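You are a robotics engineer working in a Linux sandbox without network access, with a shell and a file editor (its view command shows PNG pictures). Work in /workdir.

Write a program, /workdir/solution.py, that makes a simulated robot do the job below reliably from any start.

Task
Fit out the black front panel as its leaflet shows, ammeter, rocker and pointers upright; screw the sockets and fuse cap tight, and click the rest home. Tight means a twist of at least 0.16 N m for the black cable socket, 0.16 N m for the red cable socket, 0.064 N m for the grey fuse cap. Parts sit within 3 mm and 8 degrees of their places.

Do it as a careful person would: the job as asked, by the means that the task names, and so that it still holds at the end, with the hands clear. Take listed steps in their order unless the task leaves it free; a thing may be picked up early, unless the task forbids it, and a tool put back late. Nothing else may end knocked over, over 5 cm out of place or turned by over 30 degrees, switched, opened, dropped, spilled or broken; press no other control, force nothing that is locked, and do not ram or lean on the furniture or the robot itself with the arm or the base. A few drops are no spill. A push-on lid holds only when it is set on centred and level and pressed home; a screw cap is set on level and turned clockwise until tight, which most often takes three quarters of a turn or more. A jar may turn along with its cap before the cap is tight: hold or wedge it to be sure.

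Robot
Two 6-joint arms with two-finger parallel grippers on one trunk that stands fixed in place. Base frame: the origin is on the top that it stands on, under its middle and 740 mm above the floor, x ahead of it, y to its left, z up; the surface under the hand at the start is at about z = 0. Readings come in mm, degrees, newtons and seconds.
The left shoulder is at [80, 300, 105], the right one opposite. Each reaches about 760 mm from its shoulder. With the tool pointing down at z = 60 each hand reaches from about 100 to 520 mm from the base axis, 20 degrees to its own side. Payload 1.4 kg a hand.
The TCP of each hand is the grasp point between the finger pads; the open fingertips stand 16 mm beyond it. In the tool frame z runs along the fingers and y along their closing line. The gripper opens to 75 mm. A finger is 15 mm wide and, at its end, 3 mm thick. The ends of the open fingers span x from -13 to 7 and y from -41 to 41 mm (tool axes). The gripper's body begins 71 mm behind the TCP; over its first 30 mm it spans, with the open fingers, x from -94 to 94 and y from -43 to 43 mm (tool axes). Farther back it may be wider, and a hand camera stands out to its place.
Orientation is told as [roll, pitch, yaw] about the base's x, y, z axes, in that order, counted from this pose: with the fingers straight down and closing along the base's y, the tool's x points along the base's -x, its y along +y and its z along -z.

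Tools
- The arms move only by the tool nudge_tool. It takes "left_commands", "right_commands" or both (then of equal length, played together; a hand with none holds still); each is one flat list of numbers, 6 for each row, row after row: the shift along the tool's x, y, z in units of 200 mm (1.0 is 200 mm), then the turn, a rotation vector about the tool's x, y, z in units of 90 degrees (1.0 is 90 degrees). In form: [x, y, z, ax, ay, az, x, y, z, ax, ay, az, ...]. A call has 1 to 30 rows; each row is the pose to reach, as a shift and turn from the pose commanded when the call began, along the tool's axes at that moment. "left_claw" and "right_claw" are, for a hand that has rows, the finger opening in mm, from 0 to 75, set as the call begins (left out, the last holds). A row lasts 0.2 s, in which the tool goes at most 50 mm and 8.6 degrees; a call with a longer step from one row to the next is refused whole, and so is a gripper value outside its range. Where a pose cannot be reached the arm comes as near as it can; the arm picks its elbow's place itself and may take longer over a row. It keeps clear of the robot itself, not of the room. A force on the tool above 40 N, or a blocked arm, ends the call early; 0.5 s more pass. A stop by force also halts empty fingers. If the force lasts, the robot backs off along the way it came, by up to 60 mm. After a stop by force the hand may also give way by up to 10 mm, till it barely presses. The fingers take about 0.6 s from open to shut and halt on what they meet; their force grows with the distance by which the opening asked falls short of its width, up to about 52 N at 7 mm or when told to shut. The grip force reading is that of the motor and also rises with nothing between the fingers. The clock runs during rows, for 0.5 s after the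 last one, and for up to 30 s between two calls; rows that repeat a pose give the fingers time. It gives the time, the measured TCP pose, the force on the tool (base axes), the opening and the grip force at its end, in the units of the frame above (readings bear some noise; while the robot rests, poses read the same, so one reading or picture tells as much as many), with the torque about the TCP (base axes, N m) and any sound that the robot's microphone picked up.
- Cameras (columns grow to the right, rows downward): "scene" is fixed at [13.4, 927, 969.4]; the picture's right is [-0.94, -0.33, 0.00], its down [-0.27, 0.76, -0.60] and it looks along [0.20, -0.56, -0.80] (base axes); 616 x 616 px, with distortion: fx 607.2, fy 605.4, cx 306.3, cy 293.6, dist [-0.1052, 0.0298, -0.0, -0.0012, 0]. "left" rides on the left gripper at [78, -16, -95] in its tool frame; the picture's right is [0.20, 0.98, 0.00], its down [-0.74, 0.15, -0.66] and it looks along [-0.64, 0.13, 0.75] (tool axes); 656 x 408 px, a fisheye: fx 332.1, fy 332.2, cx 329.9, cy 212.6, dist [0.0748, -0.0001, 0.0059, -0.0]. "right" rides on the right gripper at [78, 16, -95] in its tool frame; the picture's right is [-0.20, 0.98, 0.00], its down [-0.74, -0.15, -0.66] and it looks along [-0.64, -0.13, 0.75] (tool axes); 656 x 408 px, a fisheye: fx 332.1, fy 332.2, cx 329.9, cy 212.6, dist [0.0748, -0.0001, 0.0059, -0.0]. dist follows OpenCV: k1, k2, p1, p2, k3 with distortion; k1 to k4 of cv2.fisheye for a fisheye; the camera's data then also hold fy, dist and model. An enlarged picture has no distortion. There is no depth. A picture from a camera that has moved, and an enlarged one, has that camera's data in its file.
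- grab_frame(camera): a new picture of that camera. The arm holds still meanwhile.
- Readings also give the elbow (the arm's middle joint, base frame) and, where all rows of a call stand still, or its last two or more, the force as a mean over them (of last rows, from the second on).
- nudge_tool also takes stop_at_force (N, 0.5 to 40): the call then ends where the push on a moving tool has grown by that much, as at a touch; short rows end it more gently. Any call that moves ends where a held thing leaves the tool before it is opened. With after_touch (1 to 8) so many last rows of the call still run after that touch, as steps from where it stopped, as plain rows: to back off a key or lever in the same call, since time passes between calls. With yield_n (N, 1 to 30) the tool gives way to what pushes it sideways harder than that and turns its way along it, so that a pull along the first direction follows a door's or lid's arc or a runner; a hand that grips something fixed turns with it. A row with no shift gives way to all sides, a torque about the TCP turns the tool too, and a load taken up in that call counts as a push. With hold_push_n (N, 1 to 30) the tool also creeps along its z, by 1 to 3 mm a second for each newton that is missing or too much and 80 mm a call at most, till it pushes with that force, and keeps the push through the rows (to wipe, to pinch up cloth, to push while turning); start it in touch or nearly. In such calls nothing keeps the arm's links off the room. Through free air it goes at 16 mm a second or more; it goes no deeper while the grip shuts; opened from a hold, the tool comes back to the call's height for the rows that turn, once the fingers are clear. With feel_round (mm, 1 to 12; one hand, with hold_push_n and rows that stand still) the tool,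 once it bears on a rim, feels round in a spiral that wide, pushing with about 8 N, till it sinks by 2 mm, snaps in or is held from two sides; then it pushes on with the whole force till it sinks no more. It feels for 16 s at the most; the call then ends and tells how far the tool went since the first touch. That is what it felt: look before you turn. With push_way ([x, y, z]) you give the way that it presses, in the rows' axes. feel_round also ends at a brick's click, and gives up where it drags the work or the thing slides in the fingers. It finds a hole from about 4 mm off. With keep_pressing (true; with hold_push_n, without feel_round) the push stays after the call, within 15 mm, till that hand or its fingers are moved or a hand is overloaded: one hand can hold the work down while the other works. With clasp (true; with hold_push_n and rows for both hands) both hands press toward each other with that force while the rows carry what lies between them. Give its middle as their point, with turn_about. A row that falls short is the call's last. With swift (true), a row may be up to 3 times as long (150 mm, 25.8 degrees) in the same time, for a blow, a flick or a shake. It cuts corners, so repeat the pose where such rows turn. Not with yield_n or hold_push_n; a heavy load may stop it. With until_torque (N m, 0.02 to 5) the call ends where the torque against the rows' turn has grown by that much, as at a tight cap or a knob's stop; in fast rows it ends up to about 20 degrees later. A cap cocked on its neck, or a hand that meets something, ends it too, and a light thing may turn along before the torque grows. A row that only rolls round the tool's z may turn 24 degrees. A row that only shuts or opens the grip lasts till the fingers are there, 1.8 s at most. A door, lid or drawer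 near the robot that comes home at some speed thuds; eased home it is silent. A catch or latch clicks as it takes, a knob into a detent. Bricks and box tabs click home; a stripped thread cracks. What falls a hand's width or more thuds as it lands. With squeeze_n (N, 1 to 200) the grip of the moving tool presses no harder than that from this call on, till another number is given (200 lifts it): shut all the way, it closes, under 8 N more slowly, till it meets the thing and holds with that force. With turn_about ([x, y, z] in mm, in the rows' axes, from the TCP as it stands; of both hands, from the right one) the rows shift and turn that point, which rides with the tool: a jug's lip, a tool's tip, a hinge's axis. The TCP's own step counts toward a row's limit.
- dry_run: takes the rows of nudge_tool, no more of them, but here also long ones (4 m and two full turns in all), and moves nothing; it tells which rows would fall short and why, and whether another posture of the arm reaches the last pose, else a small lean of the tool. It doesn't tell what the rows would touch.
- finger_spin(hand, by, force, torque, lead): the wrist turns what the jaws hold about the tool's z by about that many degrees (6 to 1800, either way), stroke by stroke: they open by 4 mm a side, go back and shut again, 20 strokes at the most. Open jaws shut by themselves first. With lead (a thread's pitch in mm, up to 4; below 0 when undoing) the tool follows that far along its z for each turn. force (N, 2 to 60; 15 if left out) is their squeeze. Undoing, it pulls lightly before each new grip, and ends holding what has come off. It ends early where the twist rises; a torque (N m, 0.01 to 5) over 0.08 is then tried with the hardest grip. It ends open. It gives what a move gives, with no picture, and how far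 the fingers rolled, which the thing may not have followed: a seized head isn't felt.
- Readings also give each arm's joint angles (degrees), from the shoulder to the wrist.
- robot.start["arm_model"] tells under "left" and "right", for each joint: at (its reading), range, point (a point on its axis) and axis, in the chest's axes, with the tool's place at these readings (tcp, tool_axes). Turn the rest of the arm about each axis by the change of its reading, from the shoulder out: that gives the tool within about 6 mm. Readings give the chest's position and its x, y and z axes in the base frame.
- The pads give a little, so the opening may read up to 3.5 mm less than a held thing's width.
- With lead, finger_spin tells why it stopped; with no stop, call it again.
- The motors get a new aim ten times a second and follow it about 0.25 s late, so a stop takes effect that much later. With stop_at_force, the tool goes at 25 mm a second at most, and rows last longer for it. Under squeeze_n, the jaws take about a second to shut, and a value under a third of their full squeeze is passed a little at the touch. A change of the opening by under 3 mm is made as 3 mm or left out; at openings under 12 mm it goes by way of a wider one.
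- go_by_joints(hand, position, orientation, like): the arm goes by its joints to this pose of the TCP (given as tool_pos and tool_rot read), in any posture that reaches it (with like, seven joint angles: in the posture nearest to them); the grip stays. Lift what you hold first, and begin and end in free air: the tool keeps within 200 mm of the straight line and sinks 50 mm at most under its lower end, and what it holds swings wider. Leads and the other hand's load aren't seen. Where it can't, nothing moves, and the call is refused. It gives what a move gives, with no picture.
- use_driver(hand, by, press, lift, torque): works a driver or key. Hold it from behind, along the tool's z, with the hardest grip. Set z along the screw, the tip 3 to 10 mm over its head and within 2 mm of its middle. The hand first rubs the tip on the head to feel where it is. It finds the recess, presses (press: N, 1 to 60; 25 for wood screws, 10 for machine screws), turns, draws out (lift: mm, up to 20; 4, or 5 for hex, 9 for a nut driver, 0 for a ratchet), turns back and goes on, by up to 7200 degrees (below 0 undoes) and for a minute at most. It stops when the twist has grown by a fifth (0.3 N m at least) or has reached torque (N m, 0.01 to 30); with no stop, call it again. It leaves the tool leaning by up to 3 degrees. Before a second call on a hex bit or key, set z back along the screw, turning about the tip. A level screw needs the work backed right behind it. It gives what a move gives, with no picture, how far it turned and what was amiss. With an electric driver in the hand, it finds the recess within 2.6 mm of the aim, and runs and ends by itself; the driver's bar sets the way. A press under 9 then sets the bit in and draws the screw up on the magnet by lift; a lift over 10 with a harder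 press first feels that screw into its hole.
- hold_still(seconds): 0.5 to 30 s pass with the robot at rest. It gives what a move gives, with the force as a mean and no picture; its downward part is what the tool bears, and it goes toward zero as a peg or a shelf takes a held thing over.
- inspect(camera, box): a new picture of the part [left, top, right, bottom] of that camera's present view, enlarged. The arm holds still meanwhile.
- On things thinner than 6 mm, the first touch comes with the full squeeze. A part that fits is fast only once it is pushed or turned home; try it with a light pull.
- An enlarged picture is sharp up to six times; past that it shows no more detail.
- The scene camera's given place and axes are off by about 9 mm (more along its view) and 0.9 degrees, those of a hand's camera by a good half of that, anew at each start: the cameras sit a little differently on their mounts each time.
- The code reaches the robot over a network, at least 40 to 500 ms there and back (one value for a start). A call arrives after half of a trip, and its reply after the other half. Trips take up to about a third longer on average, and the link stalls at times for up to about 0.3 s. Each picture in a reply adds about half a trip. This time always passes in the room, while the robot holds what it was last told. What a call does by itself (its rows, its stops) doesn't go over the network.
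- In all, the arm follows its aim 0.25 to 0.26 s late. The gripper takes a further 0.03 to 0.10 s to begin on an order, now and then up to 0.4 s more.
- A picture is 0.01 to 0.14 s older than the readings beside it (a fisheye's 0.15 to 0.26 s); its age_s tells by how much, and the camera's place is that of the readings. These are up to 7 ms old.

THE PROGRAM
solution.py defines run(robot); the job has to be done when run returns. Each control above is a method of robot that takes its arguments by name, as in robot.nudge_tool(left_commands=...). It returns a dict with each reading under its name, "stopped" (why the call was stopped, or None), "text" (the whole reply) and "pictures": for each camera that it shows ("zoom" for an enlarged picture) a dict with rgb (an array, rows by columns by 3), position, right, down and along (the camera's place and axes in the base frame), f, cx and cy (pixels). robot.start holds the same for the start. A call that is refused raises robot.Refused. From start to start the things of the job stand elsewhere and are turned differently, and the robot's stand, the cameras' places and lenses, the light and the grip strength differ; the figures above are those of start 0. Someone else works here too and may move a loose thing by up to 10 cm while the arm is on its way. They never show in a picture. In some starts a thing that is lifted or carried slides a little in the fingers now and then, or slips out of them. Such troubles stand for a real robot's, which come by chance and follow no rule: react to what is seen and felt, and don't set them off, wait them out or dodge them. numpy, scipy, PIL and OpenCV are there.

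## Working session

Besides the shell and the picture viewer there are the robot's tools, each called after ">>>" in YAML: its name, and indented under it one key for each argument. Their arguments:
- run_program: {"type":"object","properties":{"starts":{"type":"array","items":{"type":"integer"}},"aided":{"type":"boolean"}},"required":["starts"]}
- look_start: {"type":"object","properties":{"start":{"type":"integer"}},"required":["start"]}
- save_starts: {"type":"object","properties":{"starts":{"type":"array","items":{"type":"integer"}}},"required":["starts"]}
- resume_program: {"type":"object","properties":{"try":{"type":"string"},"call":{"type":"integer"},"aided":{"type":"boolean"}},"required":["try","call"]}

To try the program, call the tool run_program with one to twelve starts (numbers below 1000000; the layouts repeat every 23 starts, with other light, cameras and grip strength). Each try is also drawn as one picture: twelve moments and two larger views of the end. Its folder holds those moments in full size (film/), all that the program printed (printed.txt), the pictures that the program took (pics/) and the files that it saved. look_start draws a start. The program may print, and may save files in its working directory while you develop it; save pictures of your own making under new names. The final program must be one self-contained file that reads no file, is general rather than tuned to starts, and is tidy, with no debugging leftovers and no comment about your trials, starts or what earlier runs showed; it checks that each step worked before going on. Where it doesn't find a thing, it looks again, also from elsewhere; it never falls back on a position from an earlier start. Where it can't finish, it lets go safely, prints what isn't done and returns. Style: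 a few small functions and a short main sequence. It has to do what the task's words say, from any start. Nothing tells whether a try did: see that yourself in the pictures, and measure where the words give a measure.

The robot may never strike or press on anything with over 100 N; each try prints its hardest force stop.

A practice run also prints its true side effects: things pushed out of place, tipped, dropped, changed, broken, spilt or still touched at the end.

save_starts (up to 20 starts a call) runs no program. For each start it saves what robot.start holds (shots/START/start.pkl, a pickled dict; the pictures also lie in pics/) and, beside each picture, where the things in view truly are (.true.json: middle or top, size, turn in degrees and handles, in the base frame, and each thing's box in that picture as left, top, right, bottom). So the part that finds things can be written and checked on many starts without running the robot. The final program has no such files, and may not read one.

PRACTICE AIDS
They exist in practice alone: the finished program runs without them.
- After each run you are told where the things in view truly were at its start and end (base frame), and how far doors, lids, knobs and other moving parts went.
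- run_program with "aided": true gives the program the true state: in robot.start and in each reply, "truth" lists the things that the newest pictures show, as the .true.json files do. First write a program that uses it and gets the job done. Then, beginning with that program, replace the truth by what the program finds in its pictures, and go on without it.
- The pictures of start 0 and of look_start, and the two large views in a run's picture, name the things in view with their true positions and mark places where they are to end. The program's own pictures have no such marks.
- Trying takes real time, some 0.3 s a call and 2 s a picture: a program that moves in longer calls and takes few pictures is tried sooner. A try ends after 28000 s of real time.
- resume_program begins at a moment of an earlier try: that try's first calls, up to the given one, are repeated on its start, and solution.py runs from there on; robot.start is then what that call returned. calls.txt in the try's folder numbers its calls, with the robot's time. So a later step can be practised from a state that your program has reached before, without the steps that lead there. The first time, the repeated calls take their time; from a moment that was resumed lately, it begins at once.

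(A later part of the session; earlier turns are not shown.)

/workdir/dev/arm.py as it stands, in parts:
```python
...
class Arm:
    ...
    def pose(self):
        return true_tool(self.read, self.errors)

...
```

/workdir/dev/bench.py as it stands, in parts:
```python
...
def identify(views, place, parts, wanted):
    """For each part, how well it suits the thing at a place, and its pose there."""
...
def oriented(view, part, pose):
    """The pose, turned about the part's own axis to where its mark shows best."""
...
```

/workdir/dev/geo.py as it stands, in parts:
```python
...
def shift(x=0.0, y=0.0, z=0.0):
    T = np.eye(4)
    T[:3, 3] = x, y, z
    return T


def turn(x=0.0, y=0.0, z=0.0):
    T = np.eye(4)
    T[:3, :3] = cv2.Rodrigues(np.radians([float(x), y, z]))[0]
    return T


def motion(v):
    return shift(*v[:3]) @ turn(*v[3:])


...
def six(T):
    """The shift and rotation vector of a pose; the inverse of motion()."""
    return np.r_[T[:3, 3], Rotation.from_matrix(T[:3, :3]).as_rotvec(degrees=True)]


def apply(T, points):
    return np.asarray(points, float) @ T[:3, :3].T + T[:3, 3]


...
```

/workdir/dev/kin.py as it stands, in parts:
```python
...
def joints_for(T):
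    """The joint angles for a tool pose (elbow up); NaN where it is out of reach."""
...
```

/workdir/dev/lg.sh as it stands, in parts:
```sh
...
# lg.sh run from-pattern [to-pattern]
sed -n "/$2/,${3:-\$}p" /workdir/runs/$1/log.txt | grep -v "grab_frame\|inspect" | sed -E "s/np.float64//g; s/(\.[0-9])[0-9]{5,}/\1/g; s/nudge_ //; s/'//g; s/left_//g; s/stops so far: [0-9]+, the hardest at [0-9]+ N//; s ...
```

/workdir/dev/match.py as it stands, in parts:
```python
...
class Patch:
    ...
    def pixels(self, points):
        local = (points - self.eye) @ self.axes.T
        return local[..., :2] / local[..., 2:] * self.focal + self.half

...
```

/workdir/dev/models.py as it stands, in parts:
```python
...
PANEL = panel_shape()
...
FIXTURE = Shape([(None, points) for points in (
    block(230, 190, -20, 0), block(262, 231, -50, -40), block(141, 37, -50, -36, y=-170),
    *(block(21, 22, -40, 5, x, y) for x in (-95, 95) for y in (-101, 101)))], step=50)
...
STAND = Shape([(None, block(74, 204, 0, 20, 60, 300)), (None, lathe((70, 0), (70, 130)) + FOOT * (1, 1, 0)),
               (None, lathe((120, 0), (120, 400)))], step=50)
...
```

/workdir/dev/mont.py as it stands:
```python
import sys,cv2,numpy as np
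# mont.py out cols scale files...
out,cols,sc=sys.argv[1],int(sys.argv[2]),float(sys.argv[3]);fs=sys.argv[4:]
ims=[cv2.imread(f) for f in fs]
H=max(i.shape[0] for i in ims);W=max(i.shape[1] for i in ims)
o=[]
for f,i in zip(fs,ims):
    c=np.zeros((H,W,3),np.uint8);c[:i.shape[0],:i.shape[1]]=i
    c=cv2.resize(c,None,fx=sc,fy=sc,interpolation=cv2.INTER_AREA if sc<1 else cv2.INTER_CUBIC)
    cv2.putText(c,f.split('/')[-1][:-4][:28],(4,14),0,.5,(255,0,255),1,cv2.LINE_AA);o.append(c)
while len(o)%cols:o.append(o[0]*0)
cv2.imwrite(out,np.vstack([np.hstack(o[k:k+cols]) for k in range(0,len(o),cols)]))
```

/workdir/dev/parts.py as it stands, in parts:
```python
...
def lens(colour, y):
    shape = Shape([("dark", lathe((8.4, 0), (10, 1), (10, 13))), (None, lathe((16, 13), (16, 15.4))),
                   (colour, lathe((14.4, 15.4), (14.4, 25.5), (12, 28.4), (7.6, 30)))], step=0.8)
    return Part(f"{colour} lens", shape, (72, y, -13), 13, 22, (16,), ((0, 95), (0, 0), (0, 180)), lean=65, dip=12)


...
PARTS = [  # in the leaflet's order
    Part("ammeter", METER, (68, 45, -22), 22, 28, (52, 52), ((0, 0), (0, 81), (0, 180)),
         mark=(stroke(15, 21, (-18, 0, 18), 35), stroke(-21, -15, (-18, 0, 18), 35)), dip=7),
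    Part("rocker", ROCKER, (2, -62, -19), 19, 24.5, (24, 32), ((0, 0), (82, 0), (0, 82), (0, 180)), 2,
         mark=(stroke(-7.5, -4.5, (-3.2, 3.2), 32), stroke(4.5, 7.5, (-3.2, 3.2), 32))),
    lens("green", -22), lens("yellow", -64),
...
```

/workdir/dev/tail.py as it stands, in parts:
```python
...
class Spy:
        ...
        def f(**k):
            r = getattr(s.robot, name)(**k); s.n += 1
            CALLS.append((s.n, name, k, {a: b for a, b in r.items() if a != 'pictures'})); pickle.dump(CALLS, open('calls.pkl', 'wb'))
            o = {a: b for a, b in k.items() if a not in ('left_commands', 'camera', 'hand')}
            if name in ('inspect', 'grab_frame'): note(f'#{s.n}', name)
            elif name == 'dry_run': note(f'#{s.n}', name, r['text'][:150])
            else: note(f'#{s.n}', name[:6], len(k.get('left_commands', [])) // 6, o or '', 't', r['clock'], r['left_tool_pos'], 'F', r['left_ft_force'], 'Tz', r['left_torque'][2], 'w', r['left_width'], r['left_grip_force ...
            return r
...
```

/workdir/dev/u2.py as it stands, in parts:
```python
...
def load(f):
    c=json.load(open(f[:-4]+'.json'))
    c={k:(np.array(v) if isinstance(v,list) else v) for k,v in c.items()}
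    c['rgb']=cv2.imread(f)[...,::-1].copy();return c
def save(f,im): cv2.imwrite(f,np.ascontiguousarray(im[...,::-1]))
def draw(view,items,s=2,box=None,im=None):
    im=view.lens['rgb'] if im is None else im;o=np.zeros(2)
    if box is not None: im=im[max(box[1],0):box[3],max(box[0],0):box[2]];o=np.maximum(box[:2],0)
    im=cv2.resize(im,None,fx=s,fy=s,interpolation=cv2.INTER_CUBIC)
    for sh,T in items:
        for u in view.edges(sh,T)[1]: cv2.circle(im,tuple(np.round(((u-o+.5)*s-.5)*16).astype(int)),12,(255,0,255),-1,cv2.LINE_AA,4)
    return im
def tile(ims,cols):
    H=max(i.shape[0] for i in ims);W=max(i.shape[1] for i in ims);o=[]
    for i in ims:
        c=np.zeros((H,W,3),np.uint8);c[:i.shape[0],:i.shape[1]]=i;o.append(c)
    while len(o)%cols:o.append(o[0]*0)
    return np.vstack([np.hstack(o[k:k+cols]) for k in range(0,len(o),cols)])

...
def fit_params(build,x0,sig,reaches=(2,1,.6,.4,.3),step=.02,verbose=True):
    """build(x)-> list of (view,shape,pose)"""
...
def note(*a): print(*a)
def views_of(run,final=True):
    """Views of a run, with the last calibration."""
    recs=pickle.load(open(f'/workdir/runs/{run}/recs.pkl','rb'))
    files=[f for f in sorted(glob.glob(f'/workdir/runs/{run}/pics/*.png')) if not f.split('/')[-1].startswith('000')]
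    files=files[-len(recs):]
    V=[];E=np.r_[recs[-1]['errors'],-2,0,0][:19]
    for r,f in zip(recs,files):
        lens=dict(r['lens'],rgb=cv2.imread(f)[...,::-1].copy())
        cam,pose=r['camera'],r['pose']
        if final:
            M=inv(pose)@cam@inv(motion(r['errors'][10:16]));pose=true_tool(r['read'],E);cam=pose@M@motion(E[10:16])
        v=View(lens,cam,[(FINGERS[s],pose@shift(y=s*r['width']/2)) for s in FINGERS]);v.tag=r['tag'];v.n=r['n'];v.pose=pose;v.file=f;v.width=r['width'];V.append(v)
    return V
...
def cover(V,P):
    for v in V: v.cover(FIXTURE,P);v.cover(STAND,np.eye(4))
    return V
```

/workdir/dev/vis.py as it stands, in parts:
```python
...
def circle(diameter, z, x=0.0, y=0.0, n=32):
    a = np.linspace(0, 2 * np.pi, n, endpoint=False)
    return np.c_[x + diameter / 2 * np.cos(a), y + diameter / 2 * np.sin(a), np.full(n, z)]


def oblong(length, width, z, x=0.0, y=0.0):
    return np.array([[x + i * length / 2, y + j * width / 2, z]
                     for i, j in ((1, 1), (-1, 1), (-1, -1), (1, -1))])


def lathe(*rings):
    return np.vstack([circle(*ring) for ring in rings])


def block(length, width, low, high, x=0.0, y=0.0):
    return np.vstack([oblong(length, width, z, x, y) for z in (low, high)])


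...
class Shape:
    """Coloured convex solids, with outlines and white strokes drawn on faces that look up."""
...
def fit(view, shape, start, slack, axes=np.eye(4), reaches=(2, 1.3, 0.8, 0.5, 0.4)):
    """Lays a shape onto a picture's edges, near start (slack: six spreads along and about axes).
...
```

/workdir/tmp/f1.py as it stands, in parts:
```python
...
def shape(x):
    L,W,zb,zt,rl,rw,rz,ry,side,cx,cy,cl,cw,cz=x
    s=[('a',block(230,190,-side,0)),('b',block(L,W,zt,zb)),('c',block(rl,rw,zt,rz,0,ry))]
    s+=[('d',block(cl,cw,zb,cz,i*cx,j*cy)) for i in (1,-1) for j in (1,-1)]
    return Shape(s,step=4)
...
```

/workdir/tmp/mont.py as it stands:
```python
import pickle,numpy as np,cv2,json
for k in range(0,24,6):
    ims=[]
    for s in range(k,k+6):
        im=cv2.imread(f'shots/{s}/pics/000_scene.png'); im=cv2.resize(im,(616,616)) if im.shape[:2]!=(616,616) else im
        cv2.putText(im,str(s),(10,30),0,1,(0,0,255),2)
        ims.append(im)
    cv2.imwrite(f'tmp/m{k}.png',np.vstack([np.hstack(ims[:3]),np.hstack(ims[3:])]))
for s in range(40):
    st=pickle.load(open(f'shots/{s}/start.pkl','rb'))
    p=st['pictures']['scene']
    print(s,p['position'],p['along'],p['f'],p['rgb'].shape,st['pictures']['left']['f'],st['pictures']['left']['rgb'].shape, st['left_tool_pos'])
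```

View /workdir/tmp/a.png

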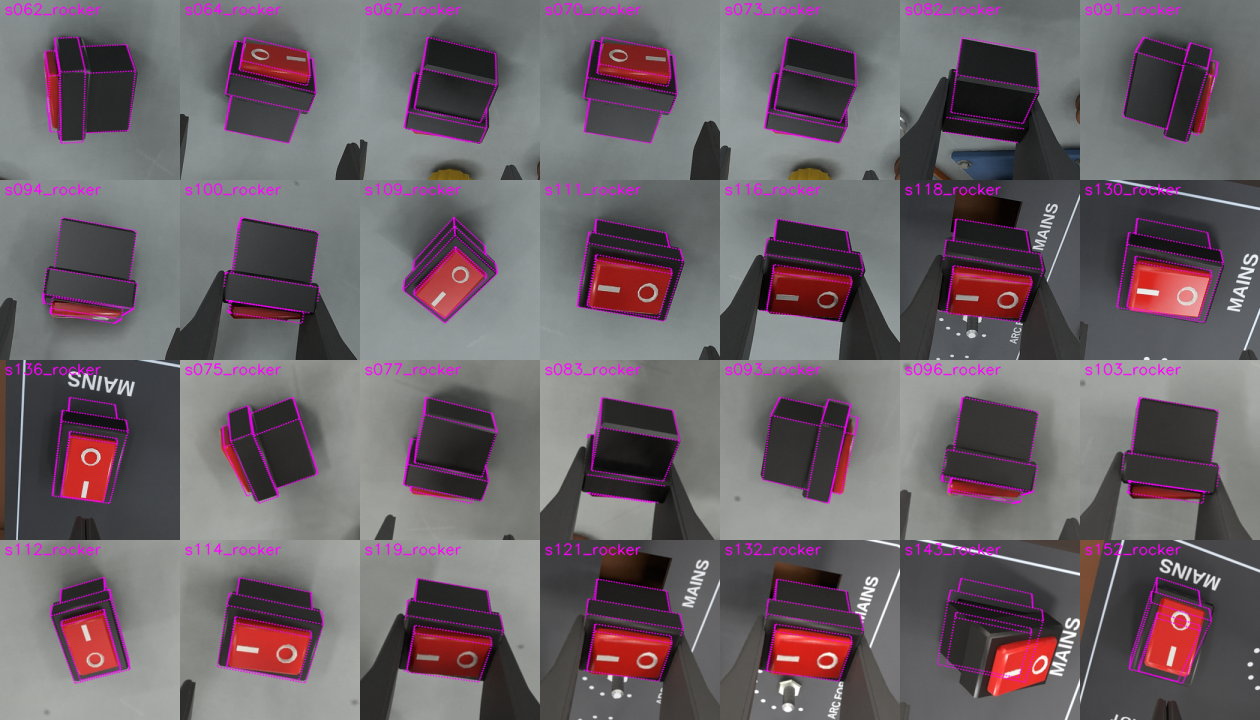

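```bash
cd /workdir; python3 dev/mont.py tmp/a.png 8 0.55 runs/019_start5/s*knob* runs/019_start5/s*fuse*; ls runs/019_start5/s*socket*
```

```text
runs/019_start5/s236_blacksocket.png
runs/019_start5/s239_blacksocket.png
runs/019_start5/s243_blacksocket.png
runs/019_start5/s247_blacksocket.png
runs/019_start5/s251_blacksocket.png
runs/019_start5/s256_blacksocket.png
runs/019_start5/s259_blacksocket.png
runs/019_start5/s271_blacksocket.png
runs/019_start5/s273_redsocket.png
runs/019_start5/s276_redsocket.png
runs/019_start5/s282_redsocket.png
runs/019_start5/s284_redsocket.png
runs/019_start5/s297_redsocket.png
```

View /workdir/tmp/a.png

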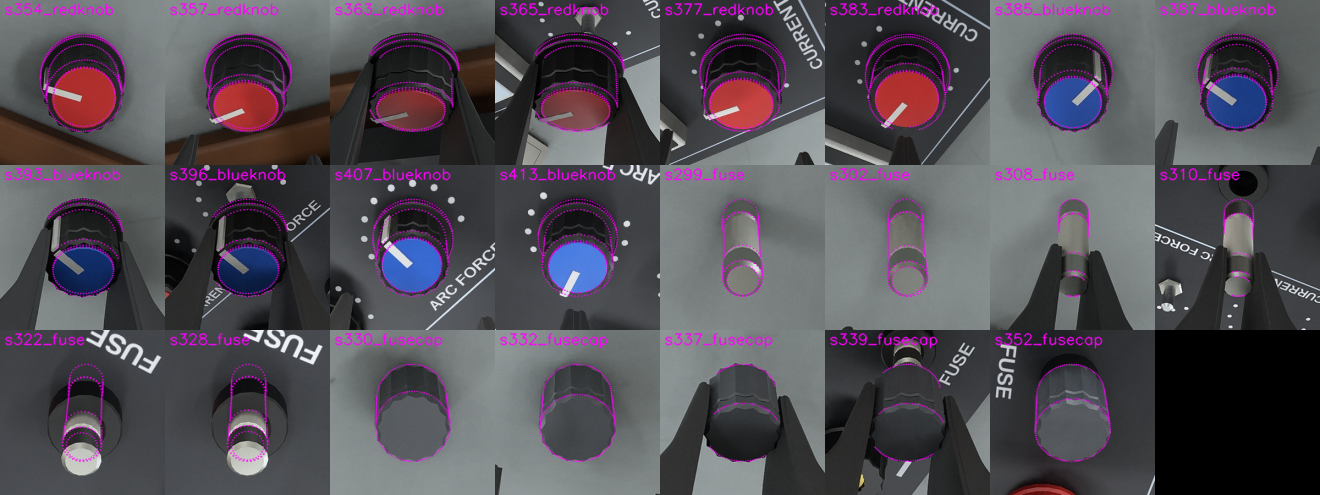

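```bash
cd /workdir; cat > tmp/c2.py <<'E'
exec(open('/workdir/dev/u2.py').read())
V={v.n:v for v in views_of('019_start5',False)}
o=[]
for n in map(int,sys.argv[1:]):
    im=V[n].lens['rgb'];h=im.shape[0];c=im[int(h*.28):int(h*.72),int(h*.28):int(h*.72)]
    c=(255*(c/255.)**.6).astype(np.uint8)
    o.append(cv2.resize(c,(330,330),interpolation=cv2.INTER_CUBIC))
save('tmp/a.png',tile(o,4))
E
python3 tmp/c2.py 357 363 387 407 273 276 239 271 332 352 302 94
```

```text
(no output)
```

View /workdir/tmp/a.png

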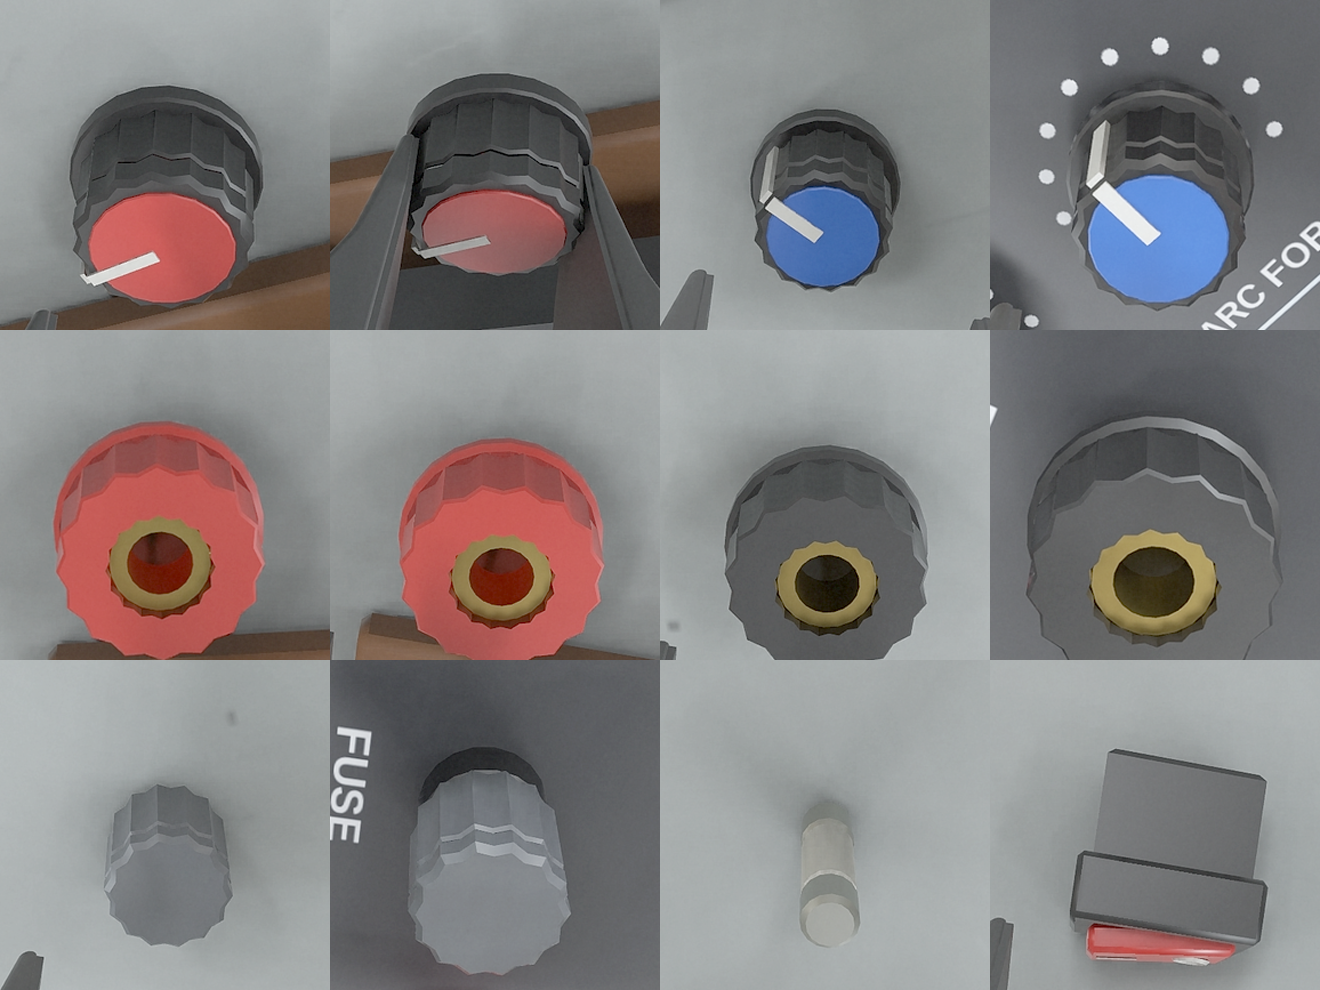

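```bash
cd /workdir; cat > tmp/f5.py <<'E'
exec(open('/workdir/dev/u2.py').read())
import os
def note(*a): pass
# collect (view, pose, kind) per part from the 019 runs
D={p.name:[] for p in PARTS}
for s in (5,6,15):
    run=f'019_start{s}';V={v.n:v for v in views_of(run,False)}
    st={int(f[-7:-4]):pickle.load(open(f,'rb')) for f in glob.glob(f'runs/{run}/state*.pkl')}
    P=st[31]['panel'];n=0;part=None;L=open(f'runs/{run}/log.txt').read().split('\n')
    for i,l in enumerate(L):
        l=l[8:]
        if l.startswith('#'): n=int(l[1:].split()[0])
        if l.startswith('====='): part=[p for p in PARTS if p.name==l[6:].strip()][0]
        if l.startswith('  at'):
            c=np.array(l.split('[')[1].split(']')[0].split(),float);v=V[n];v.cover(FIXTURE,P);v.cover(STAND,np.eye(4))
            m=[m for m in identify([v],c,[part],part)]
            if m and m[0][0]>.3:
                T,sup=fit(v,part.shape,m[0][2],(4,4,.7,1,1,10));D[part.name].append((run,n,oriented(v,part,T),'table',sup,P))
        if l.startswith('seen'):
            k=max(k for k in st if k<n and 'home' in st[k]);D[part.name].append((run,n,st[k]['home'],'home',float(l.split()[-1]),P))
        if l.startswith('local') and n in st and 'held' in st[n]:
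            D[part.name].append((run,n-1,V[n-1].pose@st[n]['held'],'hand',0,P))
pickle.dump(D,open('tmp/fitdata.pkl','wb'))
for k,v in D.items(): print(k,[(r[9:],n,kind[:2],round(s,2)) for r,n,T,kind,s,P in v])
E
time python3 tmp/f5.py | sed "s/np.float64//g; s/[(),']//g"
```

```text
ammeter [5 33 ta np.float320.73 5 35 ta np.float320.69 5 43 ha 0 5 53 ho 0.66 5 60 ho 0.67 6 33 ta np.float320.64 6 35 ta np.float320.73 6 43 ha 0 6 65 ho 0.67 6 73 ho 0.66 15 33 ta np.float320.77 15 35 ta np.float320.7 15 42 ha 0 15 76 ho 0.28 15 85 ho 0.15]
rocker [5 62 ta np.float320.42 5 64 ta np.float320.53 5 67 ta np.float320.59 5 70 ta np.float320.54 5 73 ta np.float320.63 5 91 ta np.float320.53 5 94 ta np.float320.62 5 109 ta np.float320.48 5 111 ta np.float320.5 5 118 ha 0 5 130 ho 0.46 5 136 ho 0.52 6 75 ta np.float320.33 6 77 ta np.float320.44 6 93 ta np.float320.34 6 96 ta np.float320.45 6 112 ta np.float320.57 6 114 ta np.float320.53 6 121 ha 0 6 143 ho 0.08 6 152 ho 0.17 15 87 ta np.float320.3 15 89 ta np.float320.52 15 105 ta np.float320.38 15 107 ta np.float320.48 15 125 ta np.float320.59 15 128 ta np.float320.63 15 137 ha 0 15 158 ho 0.2 15 164 ho 0.1]
green lens [5 159 ta np.float320.36 5 161 ta np.float320.35 5 163 ta np.float320.44 6 154 ta np.float320.37 6 158 ta np.float320.31 6 168 ha 0 6 198 ho 0.26 6 206 ho 0.32 15 166 ta np.float320.42 15 168 ta np.float320.44 15 183 ta np.float320.43 15 187 ta np.float320.49 15 198 ha 0 15 210 ho 0.37 15 217 ho 0.4]
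yellow lens [5 165 ta np.float320.32 5 167 ta np.float320.44 5 180 ta np.float320.51 5 183 ta np.float320.61 5 193 ha 0 5 226 ho 0.17 5 234 ho 0.17 6 208 ta np.float320.57 6 210 ta np.float320.58 6 224 ta np.float320.42 6 227 ta np.float320.61 6 237 ha 0 6 270 ho 0.18 6 276 ho 0.21 15 219 ta np.float320.56 15 222 ta np.float320.56]
black socket [5 236 ta np.float320.45 5 239 ta np.float320.42 5 243 ta np.float320.42 5 247 ta np.float320.43 5 251 ta np.float320.41 5 259 ha 0 5 271 ho 0.44 6 278 ta np.float320.37 6 280 ta np.float320.4 6 288 ha 0 6 301 ho 0.38 15 290 ta np.float320.45 15 292 ta np.float320.46 15 317 ta np.float320.58 15 319 ta np.float320.57 15 321 ta np.float320.58 15 323 ta np.float320.58]
red socket [5 273 ta np.float320.44 5 276 ta np.float320.41 5 284 ha 0 5 297 ho 0.4 6 303 ta np.float320.37 6 305 ta np.float320.38 6 308 ta np.float320.42 6 311 ta np.float320.42 6 318 ha 0 6 330 ho 0.38 15 325 ta np.float320.44 15 327 ta np.float320.41 15 362 ta np.float320.4 15 364 ta np.float320.39 15 366 ta np.float320.38 15 368 ta np.float320.26]
fuse [5 299 ta np.float320.62 5 302 ta np.float320.5 5 310 ha 0 5 322 ho 0.27 5 328 ho 0.26 6 332 ta np.float320.57 6 337 ta np.float320.53 6 348 ta np.float320.57 6 358 ta np.float320.59 6 369 ta np.float320.6 6 378 ta np.float320.56 15 393 ta np.float320.24 15 402 ha 0 15 413 ho 0.25 15 420 ho 0.26]
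fuse cap [5 330 ta np.float320.4 5 332 ta np.float320.45 5 339 ha 0 5 352 ho 0.45 6 388 ta np.float320.39 6 390 ta np.float320.42 6 399 ha 0 6 419 ho 0.22 15 422 ta np.float320.45 15 424 ta np.float320.4 15 434 ha 0 15 453 ho 0.43]
red knob [5 354 ta np.float320.46 5 357 ta np.float320.38 5 365 ha 0 5 377 ho 0.37 5 383 ho 0.36 6 421 ta np.float320.36 6 423 ta np.float320.36 6 425 ta np.float320.29 6 427 ta np.float320.36 6 429 ta np.float320.31 6 438 ha 0 6 450 ho 0.36 6 457 ho 0.32 15 455 ta np.float320.44 15 458 ta np.float320.37 15 466 ha 0 15 478 ho 0.33 15 484 ho 0.42]
blue knob [5 385 ta np.float320.47 5 387 ta np.float320.56 5 396 ha 0 5 407 ho 0.53 5 413 ho 0.57 6 459 ta np.float320.48 6 475 ta np.float320.53 6 483 ha 0 6 494 ho 0.49 6 500 ho 0.5 15 486 ta np.float320.51 15 489 ta np.float320.51 15 500 ha 0 15 511 ho 0.58 15 517 ho 0.53]
real	0m35.963s
user	0m33.049s
sys	0m2.020s
```

```bash
cd /workdir; cat > tmp/f6.py <<'E'
exec(open('/workdir/dev/u2.py').read())
D=pickle.load(open('tmp/fitdata.pkl','rb'));VV={}
def view(run,n):
    if run not in VV: VV[run]={v.n:v for v in views_of(run,False)}
    return VV[run][n]
NO=[((0,0,-500),(0,1,-500))]
def knob_(x):
    size,hs,body,hb,bev,hv,top,ht,b0,b1,bw=x
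    return Shape([("dark",lathe((size,0),(size,hs))),("dark",lathe((body,hs),(body,hb),(bev,hv))),("red",lathe((top,hv),(top,ht)))],[oblong(b1-b0,bw,ht+.3,(b0+b1)/2)],NO,step=1)
def sock_(x):
    f,hf,body,hb,ring,hr,hole=x
    return Shape([("yellow",lathe((22,0),(22,15))),("red",lathe((f,15),(f,hf))),("red",lathe((body,hf),(body,hb))),("yellow",lathe((ring,hb),(ring,hr)))],[circle(hole,hr+.1,n=24)],NO,step=1)
def rock_(x):
    L,W,hb,l2,w2,h2,rl,rw,h0,h1=x
    red=block(rl,rw,h2,h0);red[[4,7],2]=h1
    return Shape([("dark",block(L,W,0,hb)),("dark",block(l2,w2,hb,h2)),("red",red)],[],NO,step=1)
def lens_(x):
    d0,h0,d1,h1,d2,h2,d3,h3,d4,h4,d5,h5=x
    return Shape([("dark",lathe((d0,0),(d1,h0),(d1,h1))),(None,lathe((d2,h1),(d2,h2))),("red",lathe((d3,h2),(d3,h3),(d4,h4),(d5,h5)))],[],NO,step=.8)
def cap_(x): return Shape([("dark",lathe((x[0],0),(x[0],x[1])))],[],NO,step=.8)
def fuse_(x):
    d0,h0,d,h1,dm,h2,H=x
    return Shape([("metal",lathe((d0,0),(d,h0),(d,h1))),("pale",lathe((dm,h1),(dm,h2))),("metal",lathe((d,h2),(d,H-h0))),(None,lathe((d,H-h0),(d0,H)))],[],NO,step=.8)
M={'red knob':(knob_,[36,2.5,30,17,27.5,19.5,24.5,20.4,2,13.5,1.8],[.05,1,1,1,1,1,1,.5,1,1,.5],'red knob',{383,457,484}),
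   'blue knob':(knob_,[28,2.5,23.2,17,21.5,19.5,19,20.4,1.5,10.5,1.8],[.05,1,1,1,1,1,1,.5,1,1,.5],'blue knob',{413,500,517}),
   'socket':(sock_,[36,17,33.3,31,17,33,11],[.05,1,1,1,1,.3,1],'black socket,red socket',{271,297,330}),
   'rocker':(rock_,[27,19,18,32,24,28,25.5,17.2,32,32],[.3,.3,1,.3,.3,1,1,1,2,2],'rocker',{136}),
   'lens':(lens_,[8.4,1,10,13,16,15.4,14.4,25.5,12,28.4,7.6,30],[1,.5,.3,1,.05,1,1,1,1,.3,.3,.3],'green lens,yellow lens',{206,217}),
   'cap':(cap_,[21.5,20],[1,.3],'fuse cap',{352,453}),
   'fuse':(fuse_,[8,1,10,9,9.5,29,38],[1,.5,.1,1,.5,1,.2],'fuse',{328,420})}
name=sys.argv[1];mk,x0,sig,names,homes=M[name]
L=[d for nm in names.split(',') for d in D[nm] if d[3]=='table' and d[4]>.34 and (name!='fuse' or 'start5' in d[0]) and (name!='socket' or d[2][2,2]>.9)]
L=L[::max(1,len(L)//7)][:9]+[d for nm in names.split(',') for d in D[nm] if d[3]=='home' and d[1] in homes]
part=[p for p in PARTS if p.name==names.split(',')[0]][0];sh=mk(x0);N=len(x0);T0=[];S=[]
for run,n,T,kind,s,P in L:
    v=view(run,n)
    if kind=='home':
        T=shift(z={'fuse':4.5,'cap':4}.get(name,0))@T
        T=oriented(v,part,T) if 'knob' in name else T
    T0.append(fit(v,sh,T,(3,3,2,1,1,5),reaches=(3,2,1,.5,.5))[0]);S+=[3,3,3,.7,.7,5]
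def pose(i,x):
    c=T0[i][:3,3];return shift(*c)@motion(x[N+6*i:N+6*i+6])@shift(*-c)@T0[i]
cache={}
def build(x):
    k=x[:N].tobytes()
    if k not in cache: cache[k]=mk(x[:N])
    return [(view(*L[i][:2]),cache[k],pose(i,x)) for i in range(len(L))]
x=fit_params(build,np.r_[x0,np.zeros(6*len(L))],np.r_[sig,S],reaches=(1.5,1,.6,.4,.3),verbose=False);print(name,x[:N])
o=[]
for (run,n,_,kind,s,P),(v,sh,T) in zip(L,build(x)):
    if kind=='table': print(run[9:],n,'low',apply(T,sh.corners)[:,2].min().round(2),'tilt',np.degrees(np.arccos(T[2,2])).round(1),end='; ')
    else: print('\n',run[9:],n,'home',six(inv(P)@T),end='')
    u=v.pixels(apply(T,sh.corners));c=((u.min(0)+u.max(0))/2).astype(int);h=int(np.ptp(u,axis=0).max()*.6)
    o.append(draw(v,[(sh,T)],260/(2*h),(c[0]-h,c[1]-h,c[0]+h,c[1]+h)))
print();save(f'tmp/fit_{name.replace(" ","")}.png',tile([o[0],o[2%len(o)],o[4%len(o)],o[-2],o[-1]],5))
E
export OMP_NUM_THREADS=1; (for p in 'red knob' socket rocker cap; do python3 tmp/f6.py "$p"; done > tmp/o1.txt 2>&1 &  for p in 'blue knob' lens fuse; do python3 tmp/f6.py "$p"; done > tmp/o2.txt 2>&1; wait); cat tmp/o1.txt tmp/o2.txt
```

```text
Still running in the background as job /tmp/bash_jobs.1000/b600fcb291ed (pid 4473).
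```

```bash
cd /workdir; cat tmp/o1.txt tmp/o2.txt; python3 - <<'E'
import cv2,numpy as np
I=[cv2.imread(f'tmp/fit_{n}.png') for n in ('redknob','blueknob','socket','rocker','lens','cap','fuse')]
cv2.imwrite('tmp/a.png',np.vstack([cv2.resize(i,(1000,200),interpolation=cv2.INTER_AREA) for i in I]))
E
```

```text
bash: line 171:  4479 Killed                     python3 tmp/f6.py "$p"
bash: line 171:  4482 Killed                     python3 tmp/f6.py "$p"
rocker [27.1  19.07 18.03 31.97 23.9  27.98 24.94 16.83 32.52 31.45]
5 62 low 1.36 tilt 81.7; 5 67 low 3.94 tilt 82.7; 5 73 low 1.35 tilt 82.7; 5 94 low -0.57 tilt 80.9; 5 111 low 0.28 tilt 0.9; 6 96 low -1.05 tilt 82.9; 6 114 low 0.58 tilt 1.1; 15 105 low 1.12 tilt 79.7; 15 125 low 1.25 tilt 0.6; 
 5 136 home [  3.57 -61.19 -18.19  -0.08  -0.85   0.21]
cap [21.8  19.24]
5 330 low 0.66 tilt 0.9; 5 332 low -2.63 tilt 0.2; 6 388 low 0.9 tilt 0.1; 6 390 low -3.02 tilt 0.1; 15 422 low 0.16 tilt 0.9; 15 424 low -4.28 tilt 0.2; 
 5 352 home [-74.68   0.44   9.51   0.85  -0.08 -48.57]
 15 453 home [-74.52   1.18   7.16  -0.47   0.27  30.33]
bash: line 171:  4478 Killed                     python3 tmp/f6.py "$p"
bash: line 171:  4481 Killed                     python3 tmp/f6.py "$p"
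fuse [ 7.99  1.03 10.01  9.23  9.53 30.2  38.06]
5 299 low 0.68 tilt 0.7; 5 302 low 0.28 tilt 1.6; 
 5 328 home [-74.     0.44 -15.55   0.52  -0.17 -30.15]
 15 420 home [-75.08   0.01 -15.63   0.42  -0.25 106.55][ WARN:0@0.006] global loadsave.cpp:275 findDecoder imread_('tmp/fit_redknob.png'): can't open/read file: check file path/integrity
[ WARN:0@0.006] global loadsave.cpp:275 findDecoder imread_('tmp/fit_blueknob.png'): can't open/read file: check file path/integrity
[ WARN:0@0.006] global loadsave.cpp:275 findDecoder imread_('tmp/fit_socket.png'): can't open/read file: check file path/integrity
[ WARN:0@0.013] global loadsave.cpp:275 findDecoder imread_('tmp/fit_lens.png'): can't open/read file: check file path/integrity
Traceback (most recent call last):
  File "<stdin>", line 3, in <module>
cv2.error: OpenCV(4.12.0) /io/opencv/modules/imgproc/src/resize.cpp:4208: error: (-215:Assertion failed) !ssize.empty() in function 'resize'
```

View /workdir/tmp/a.png

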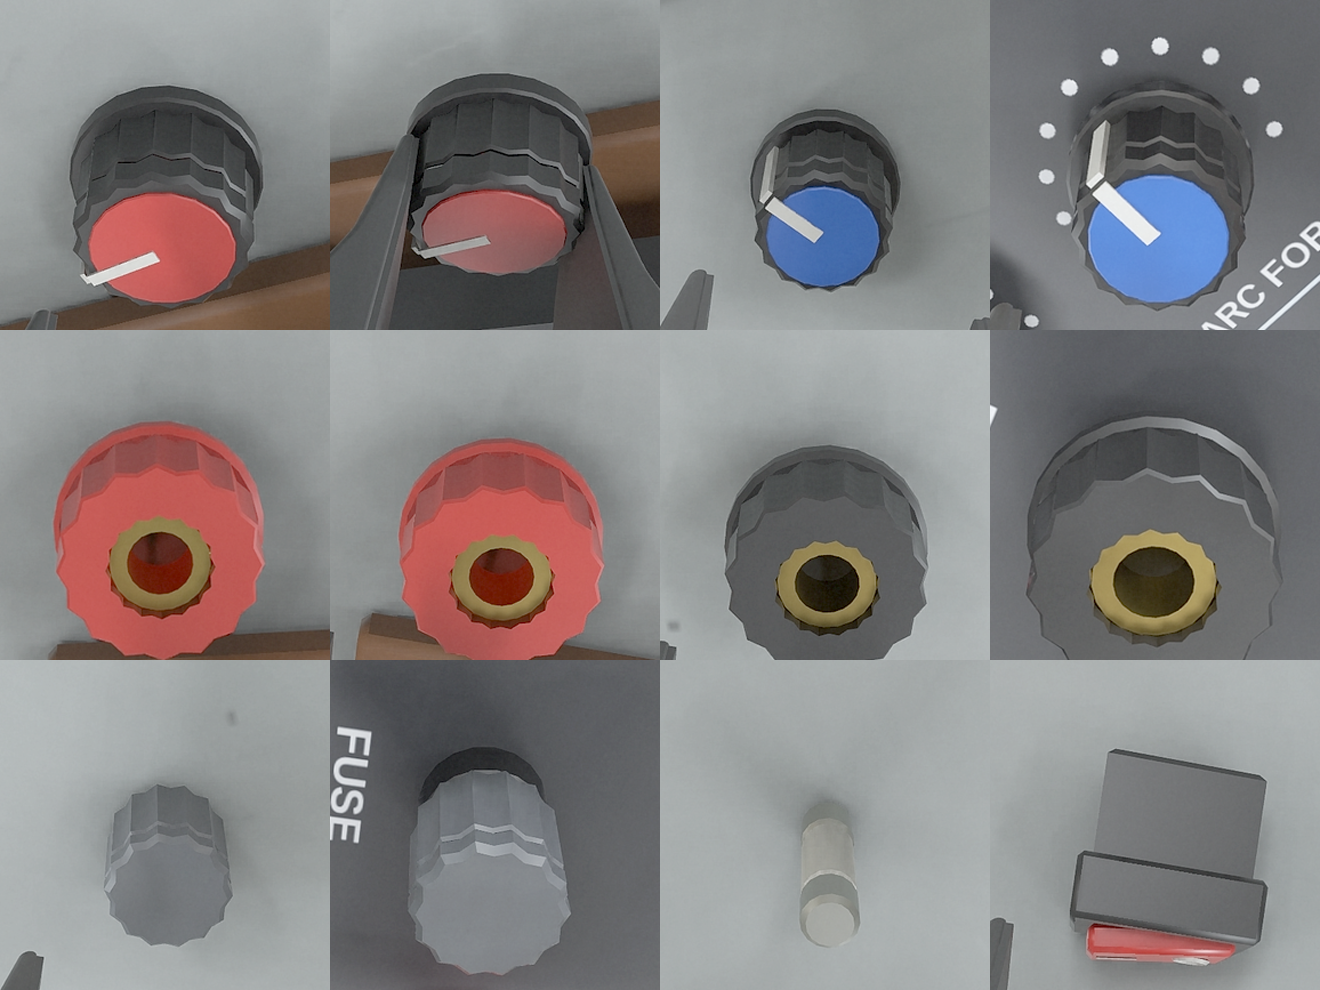

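```bash
cd /workdir; free -m | head -2; python3 - <<'E'
s=open('dev/u2.py').read()
s=s.replace("def views_of(run,final=True):","def views_of(run,final=True,only=None):").replace("        lens=dict(r['lens'],rgb=","        if only is not None and r['n'] not in only: continue\n        lens=dict(r['lens'],rgb=")
open('dev/u2.py','w').write(s)
s=open('tmp/f6.py').read()
s=s.replace("""    if run not in VV: VV[run]={v.n:v for v in views_of(run,False)}
    return VV[run][n]""","""    if (run,n) not in VV: VV[run,n]=views_of(run,False,{n})[0]
    return VV[run,n]""").replace("if k not in cache: cache[k]","if len(cache)>3: cache.clear()\n    if k not in cache: cache[k]")
s=s.replace("L=L[::max(1,len(L)//7)][:9]","L=L[::max(1,len(L)//5)][:6]")
open('tmp/f6.py','w').write(s)
E
export OMP_NUM_THREADS=1; (for p in 'red knob' socket; do python3 tmp/f6.py "$p"; done > tmp/o1.txt 2>&1 &  for p in 'blue knob' lens; do python3 tmp/f6.py "$p"; done > tmp/o2.txt 2>&1; wait); cat tmp/o1.txt tmp/o2.txt;  python3 - <<'E'
import cv2,numpy as np
I=[cv2.imread(f'tmp/fit_{n}.png') for n in ('redknob','blueknob','socket','rocker','lens')]
cv2.imwrite('tmp/a.png',np.vstack([cv2.resize(i,(1100,220),interpolation=cv2.INTER_AREA) for i in I]))
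E
```

```text
               total        used        free      shared  buff/cache   available
Mem:            3984         358        3358          13         486        3626
red knob [36.02  3.35 30.47 15.51 27.33 19.77 25.55 21.62  1.23 13.51  2.64]
5 354 low -0.91 tilt 0.5; 5 357 low -0.74 tilt 0.9; 6 421 low 1.53 tilt 1.2; 6 423 low 1.23 tilt 0.7; 6 427 low -1.08 tilt 1.3; 15 455 low 0.05 tilt 0.8; 
 5 383 home [-0.92 55.73  2.86  0.16 -0.31 -7.62]
 6 457 home [-2.09 55.24  3.63  0.61 -0.5   7.62]
 15 484 home [-1.8  54.62  2.68  0.15 -0.56  7.33]
socket [36.12 16.98 33.22 30.9  17.03 31.61 12.49]
5 236 low 1.01 tilt 1.6; 5 247 low 0.77 tilt 1.4; 6 280 low 1.41 tilt 1.1; 5 273 low 0.95 tilt 1.3; 6 305 low 0.64 tilt 0.7; 15 325 low 2.77 tilt 0.7; 
 5 271 home [ -74.39   59.3   -12.61    0.     -0.74 -151.26]
 5 297 home [-74.25 -60.53 -12.4    0.    -0.25  89.06]
 6 330 home [-75.19 -61.46 -13.53   0.13  -0.74 166.42]
blue knob [27.89  3.18 23.68 17.69 21.56 20.59 19.2  20.92  0.84 11.24  2.62]
5 385 low 1.91 tilt 0.6; 5 387 low 1.72 tilt 0.3; 6 459 low 1.18 tilt 0.7; 6 475 low 1.39 tilt 0.1; 15 486 low 2.34 tilt 0.2; 15 489 low 0.72 tilt 1.0; 
 5 413 home [-2.05 -3.05  4.01 -0.11  0.18 -3.8 ]
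 6 500 home [-2.62 -3.5   4.09 -0.02  0.17 14.94]
 15 517 home [-2.32 -4.13  3.79  0.14  0.22 -8.98]
lens [ 8.09  0.99  9.93 13.34 15.98 15.46 14.07 25.71 11.26 28.6   7.22 30.  ]
5 159 low -4.74 tilt 94.0; 6 154 low -6.65 tilt 95.4; 15 183 low -5.24 tilt 94.7; 5 180 low -3.13 tilt 94.6; 6 210 low -2.87 tilt 95.1; 15 219 low -4.62 tilt 95.4; 
 6 206 home [ 73.12 -20.93 -13.93   0.42  -0.54  73.26]
 15 217 home [ 73.88 -21.1  -14.97  -0.02  -0.    41.12]
```

View /workdir/tmp/a.png

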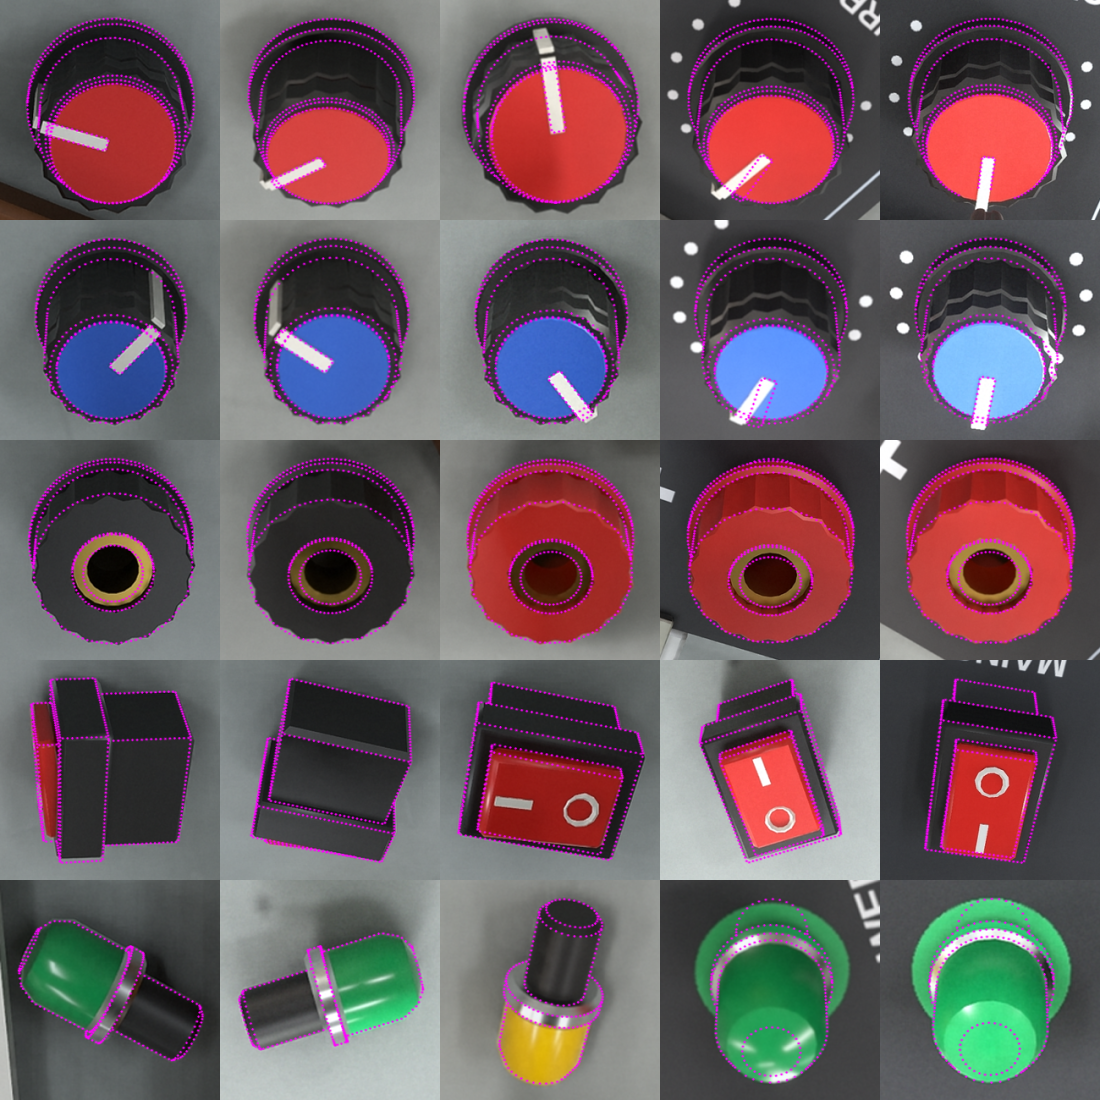

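```bash
cd /workdir; python3 - <<'E'
s=open('tmp/f6.py').read()
s=s.replace("""    L,W,hb,l2,w2,h2,rl,rw,h0,h1=x
    red=block(rl,rw,h2,h0);red[[4,7],2]=h1
    return Shape([("dark",block(L,W,0,hb)),("dark",block(l2,w2,hb,h2)),("red",red)],[],NO,step=1)""",
"""    rl,rw,h,k,ix,il,iw,ox,od,rx=x
    face=shift(rx,0,h)@turn(y=k)
    red=np.vstack([oblong(rl,rw,28,rx),apply(face,oblong(rl,rw,0))])
    return Shape([("dark",block(27,19,0,18)),("dark",block(32,24,18,28)),("red",red)],[apply(face,oblong(il,iw,.2,ix)),apply(face,circle(od,.2,ox,n=12))],NO,step=1)""")
s=s.replace("[27,19,18,32,24,28,25.5,17.2,32,32],[.3,.3,1,.3,.3,1,1,1,2,2]","[25,17,32,6,6.5,7,1.8,-6,6.5,0],[1,1,1,3,1,1,.5,1,1,.5]")
s=s.replace("[8.4,1,10,13,16,15.4,14.4,25.5,12,28.4,7.6,30],[1,.5,.3,1,.05,1,1,1,1,.3,.3,.3]","[8,1,9.75,13,15.66,15.2,13.8,25,12.6,27.4,9.6,29.4],[1,.5,.3,1,.03,1,1,1,1,.3,1,.3]")
s=s.replace("[36,17,33.3,31,17,33,11],[.05,1,1,1,1,.3,1]","[36.2,17,33.3,31,16.4,33,10.8],[.05,1,1,1,1,.1,.3]")
open('tmp/f6.py','w').write(s)
E
export OMP_NUM_THREADS=1; (for p in rocker socket; do python3 tmp/f6.py "$p"; done > tmp/o1.txt 2>&1 &  for p in lens; do python3 tmp/f6.py "$p"; done > tmp/o2.txt 2>&1; wait); cat tmp/o1.txt tmp/o2.txt;  python3 - <<'E'
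import cv2,numpy as np
I=[cv2.imread(f'tmp/fit_{n}.png') for n in ('socket','rocker','lens')]
cv2.imwrite('tmp/a.png',np.vstack([cv2.resize(i,(1100,220),interpolation=cv2.INTER_AREA) for i in I]))
E
python3 - <<'E'
exec(open('/workdir/dev/u2.py').read())
o=[]
for run,n in (('019_start6',169),('019_start6',238),('019_start15',199),('019_start5',194)):
    v=views_of(run,False,{n})[0];P=pickle.load(open(f'runs/{run}/state031.pkl','rb'))['panel']
    o.append(draw(v,[(PANEL,P)],1));print(six(inv(P)@v.camera)[:3],(inv(P)@v.camera)[:3,2],joints_for(v.pose))
save('tmp/b.png',tile(o,2))
E
```

```text
rocker [25.04 16.92 31.71  5.67  6.22  6.36  2.99 -6.08  6.09  0.19]
5 62 low 0.73 tilt 82.3; 5 70 low 0.06 tilt 81.9; 5 94 low -0.22 tilt 80.8; 6 77 low 0.46 tilt 83.8; 6 114 low 0.59 tilt 1.0; 15 107 low 1.38 tilt 81.6; 
 5 136 home [  4.1  -61.1  -18.96  -0.04  -0.72   0.12]
socket [36.29 17.12 33.43 30.85 16.73 32.47 11.08]
5 236 low 0.32 tilt 2.2; 5 247 low 0.49 tilt 1.1; 6 280 low 0.18 tilt 2.0; 5 273 low -0.09 tilt 1.5; 6 305 low -0.07 tilt 1.1; 15 325 low 1.54 tilt 0.6; 
 5 271 home [ -74.21   59.16  -12.88    0.21   -0.92 -150.69]
 5 297 home [-74.04 -61.09 -12.93  -0.69   0.06  89.35]
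 6 330 home [-74.77 -62.17 -14.97   0.02  -0.03 165.5 ]
lens [ 7.93  0.98  9.78 13.17 15.67 15.26 13.84 25.5  11.99 27.35 11.02 28.45]
5 159 low -1.93 tilt 94.2; 6 154 low -3.22 tilt 95.2; 15 183 low -2.09 tilt 94.7; 5 180 low -0.24 tilt 94.8; 6 210 low -0.6 tilt 95.6; 15 219 low -1.82 tilt 95.7; 
 6 206 home [ 72.72 -22.27 -11.49   0.34  -0.97  74.42]
 15 217 home [ 72.65 -21.05 -12.17  -0.31  -0.81  46.1 ]
[  55.62 -158.63   28.52] [0.13 0.99 0.1 ] [  5.65  13.34 105.34  47.84 144.67  74.49]
[  19.59 -193.14   24.85] [0.37 0.92 0.14] [ 12.79   5.64 116.26  33.6  144.11  60.79]
[ -11.67 -130.34   40.62] [0.6 0.8 0.1] [ 34.55  -0.45 119.3   45.59 143.75  71.91]
[ -28.35 -139.18   30.88] [0.79 0.6  0.13] [ 16.26   0.07 125.88   7.32 126.87  27.65]
```

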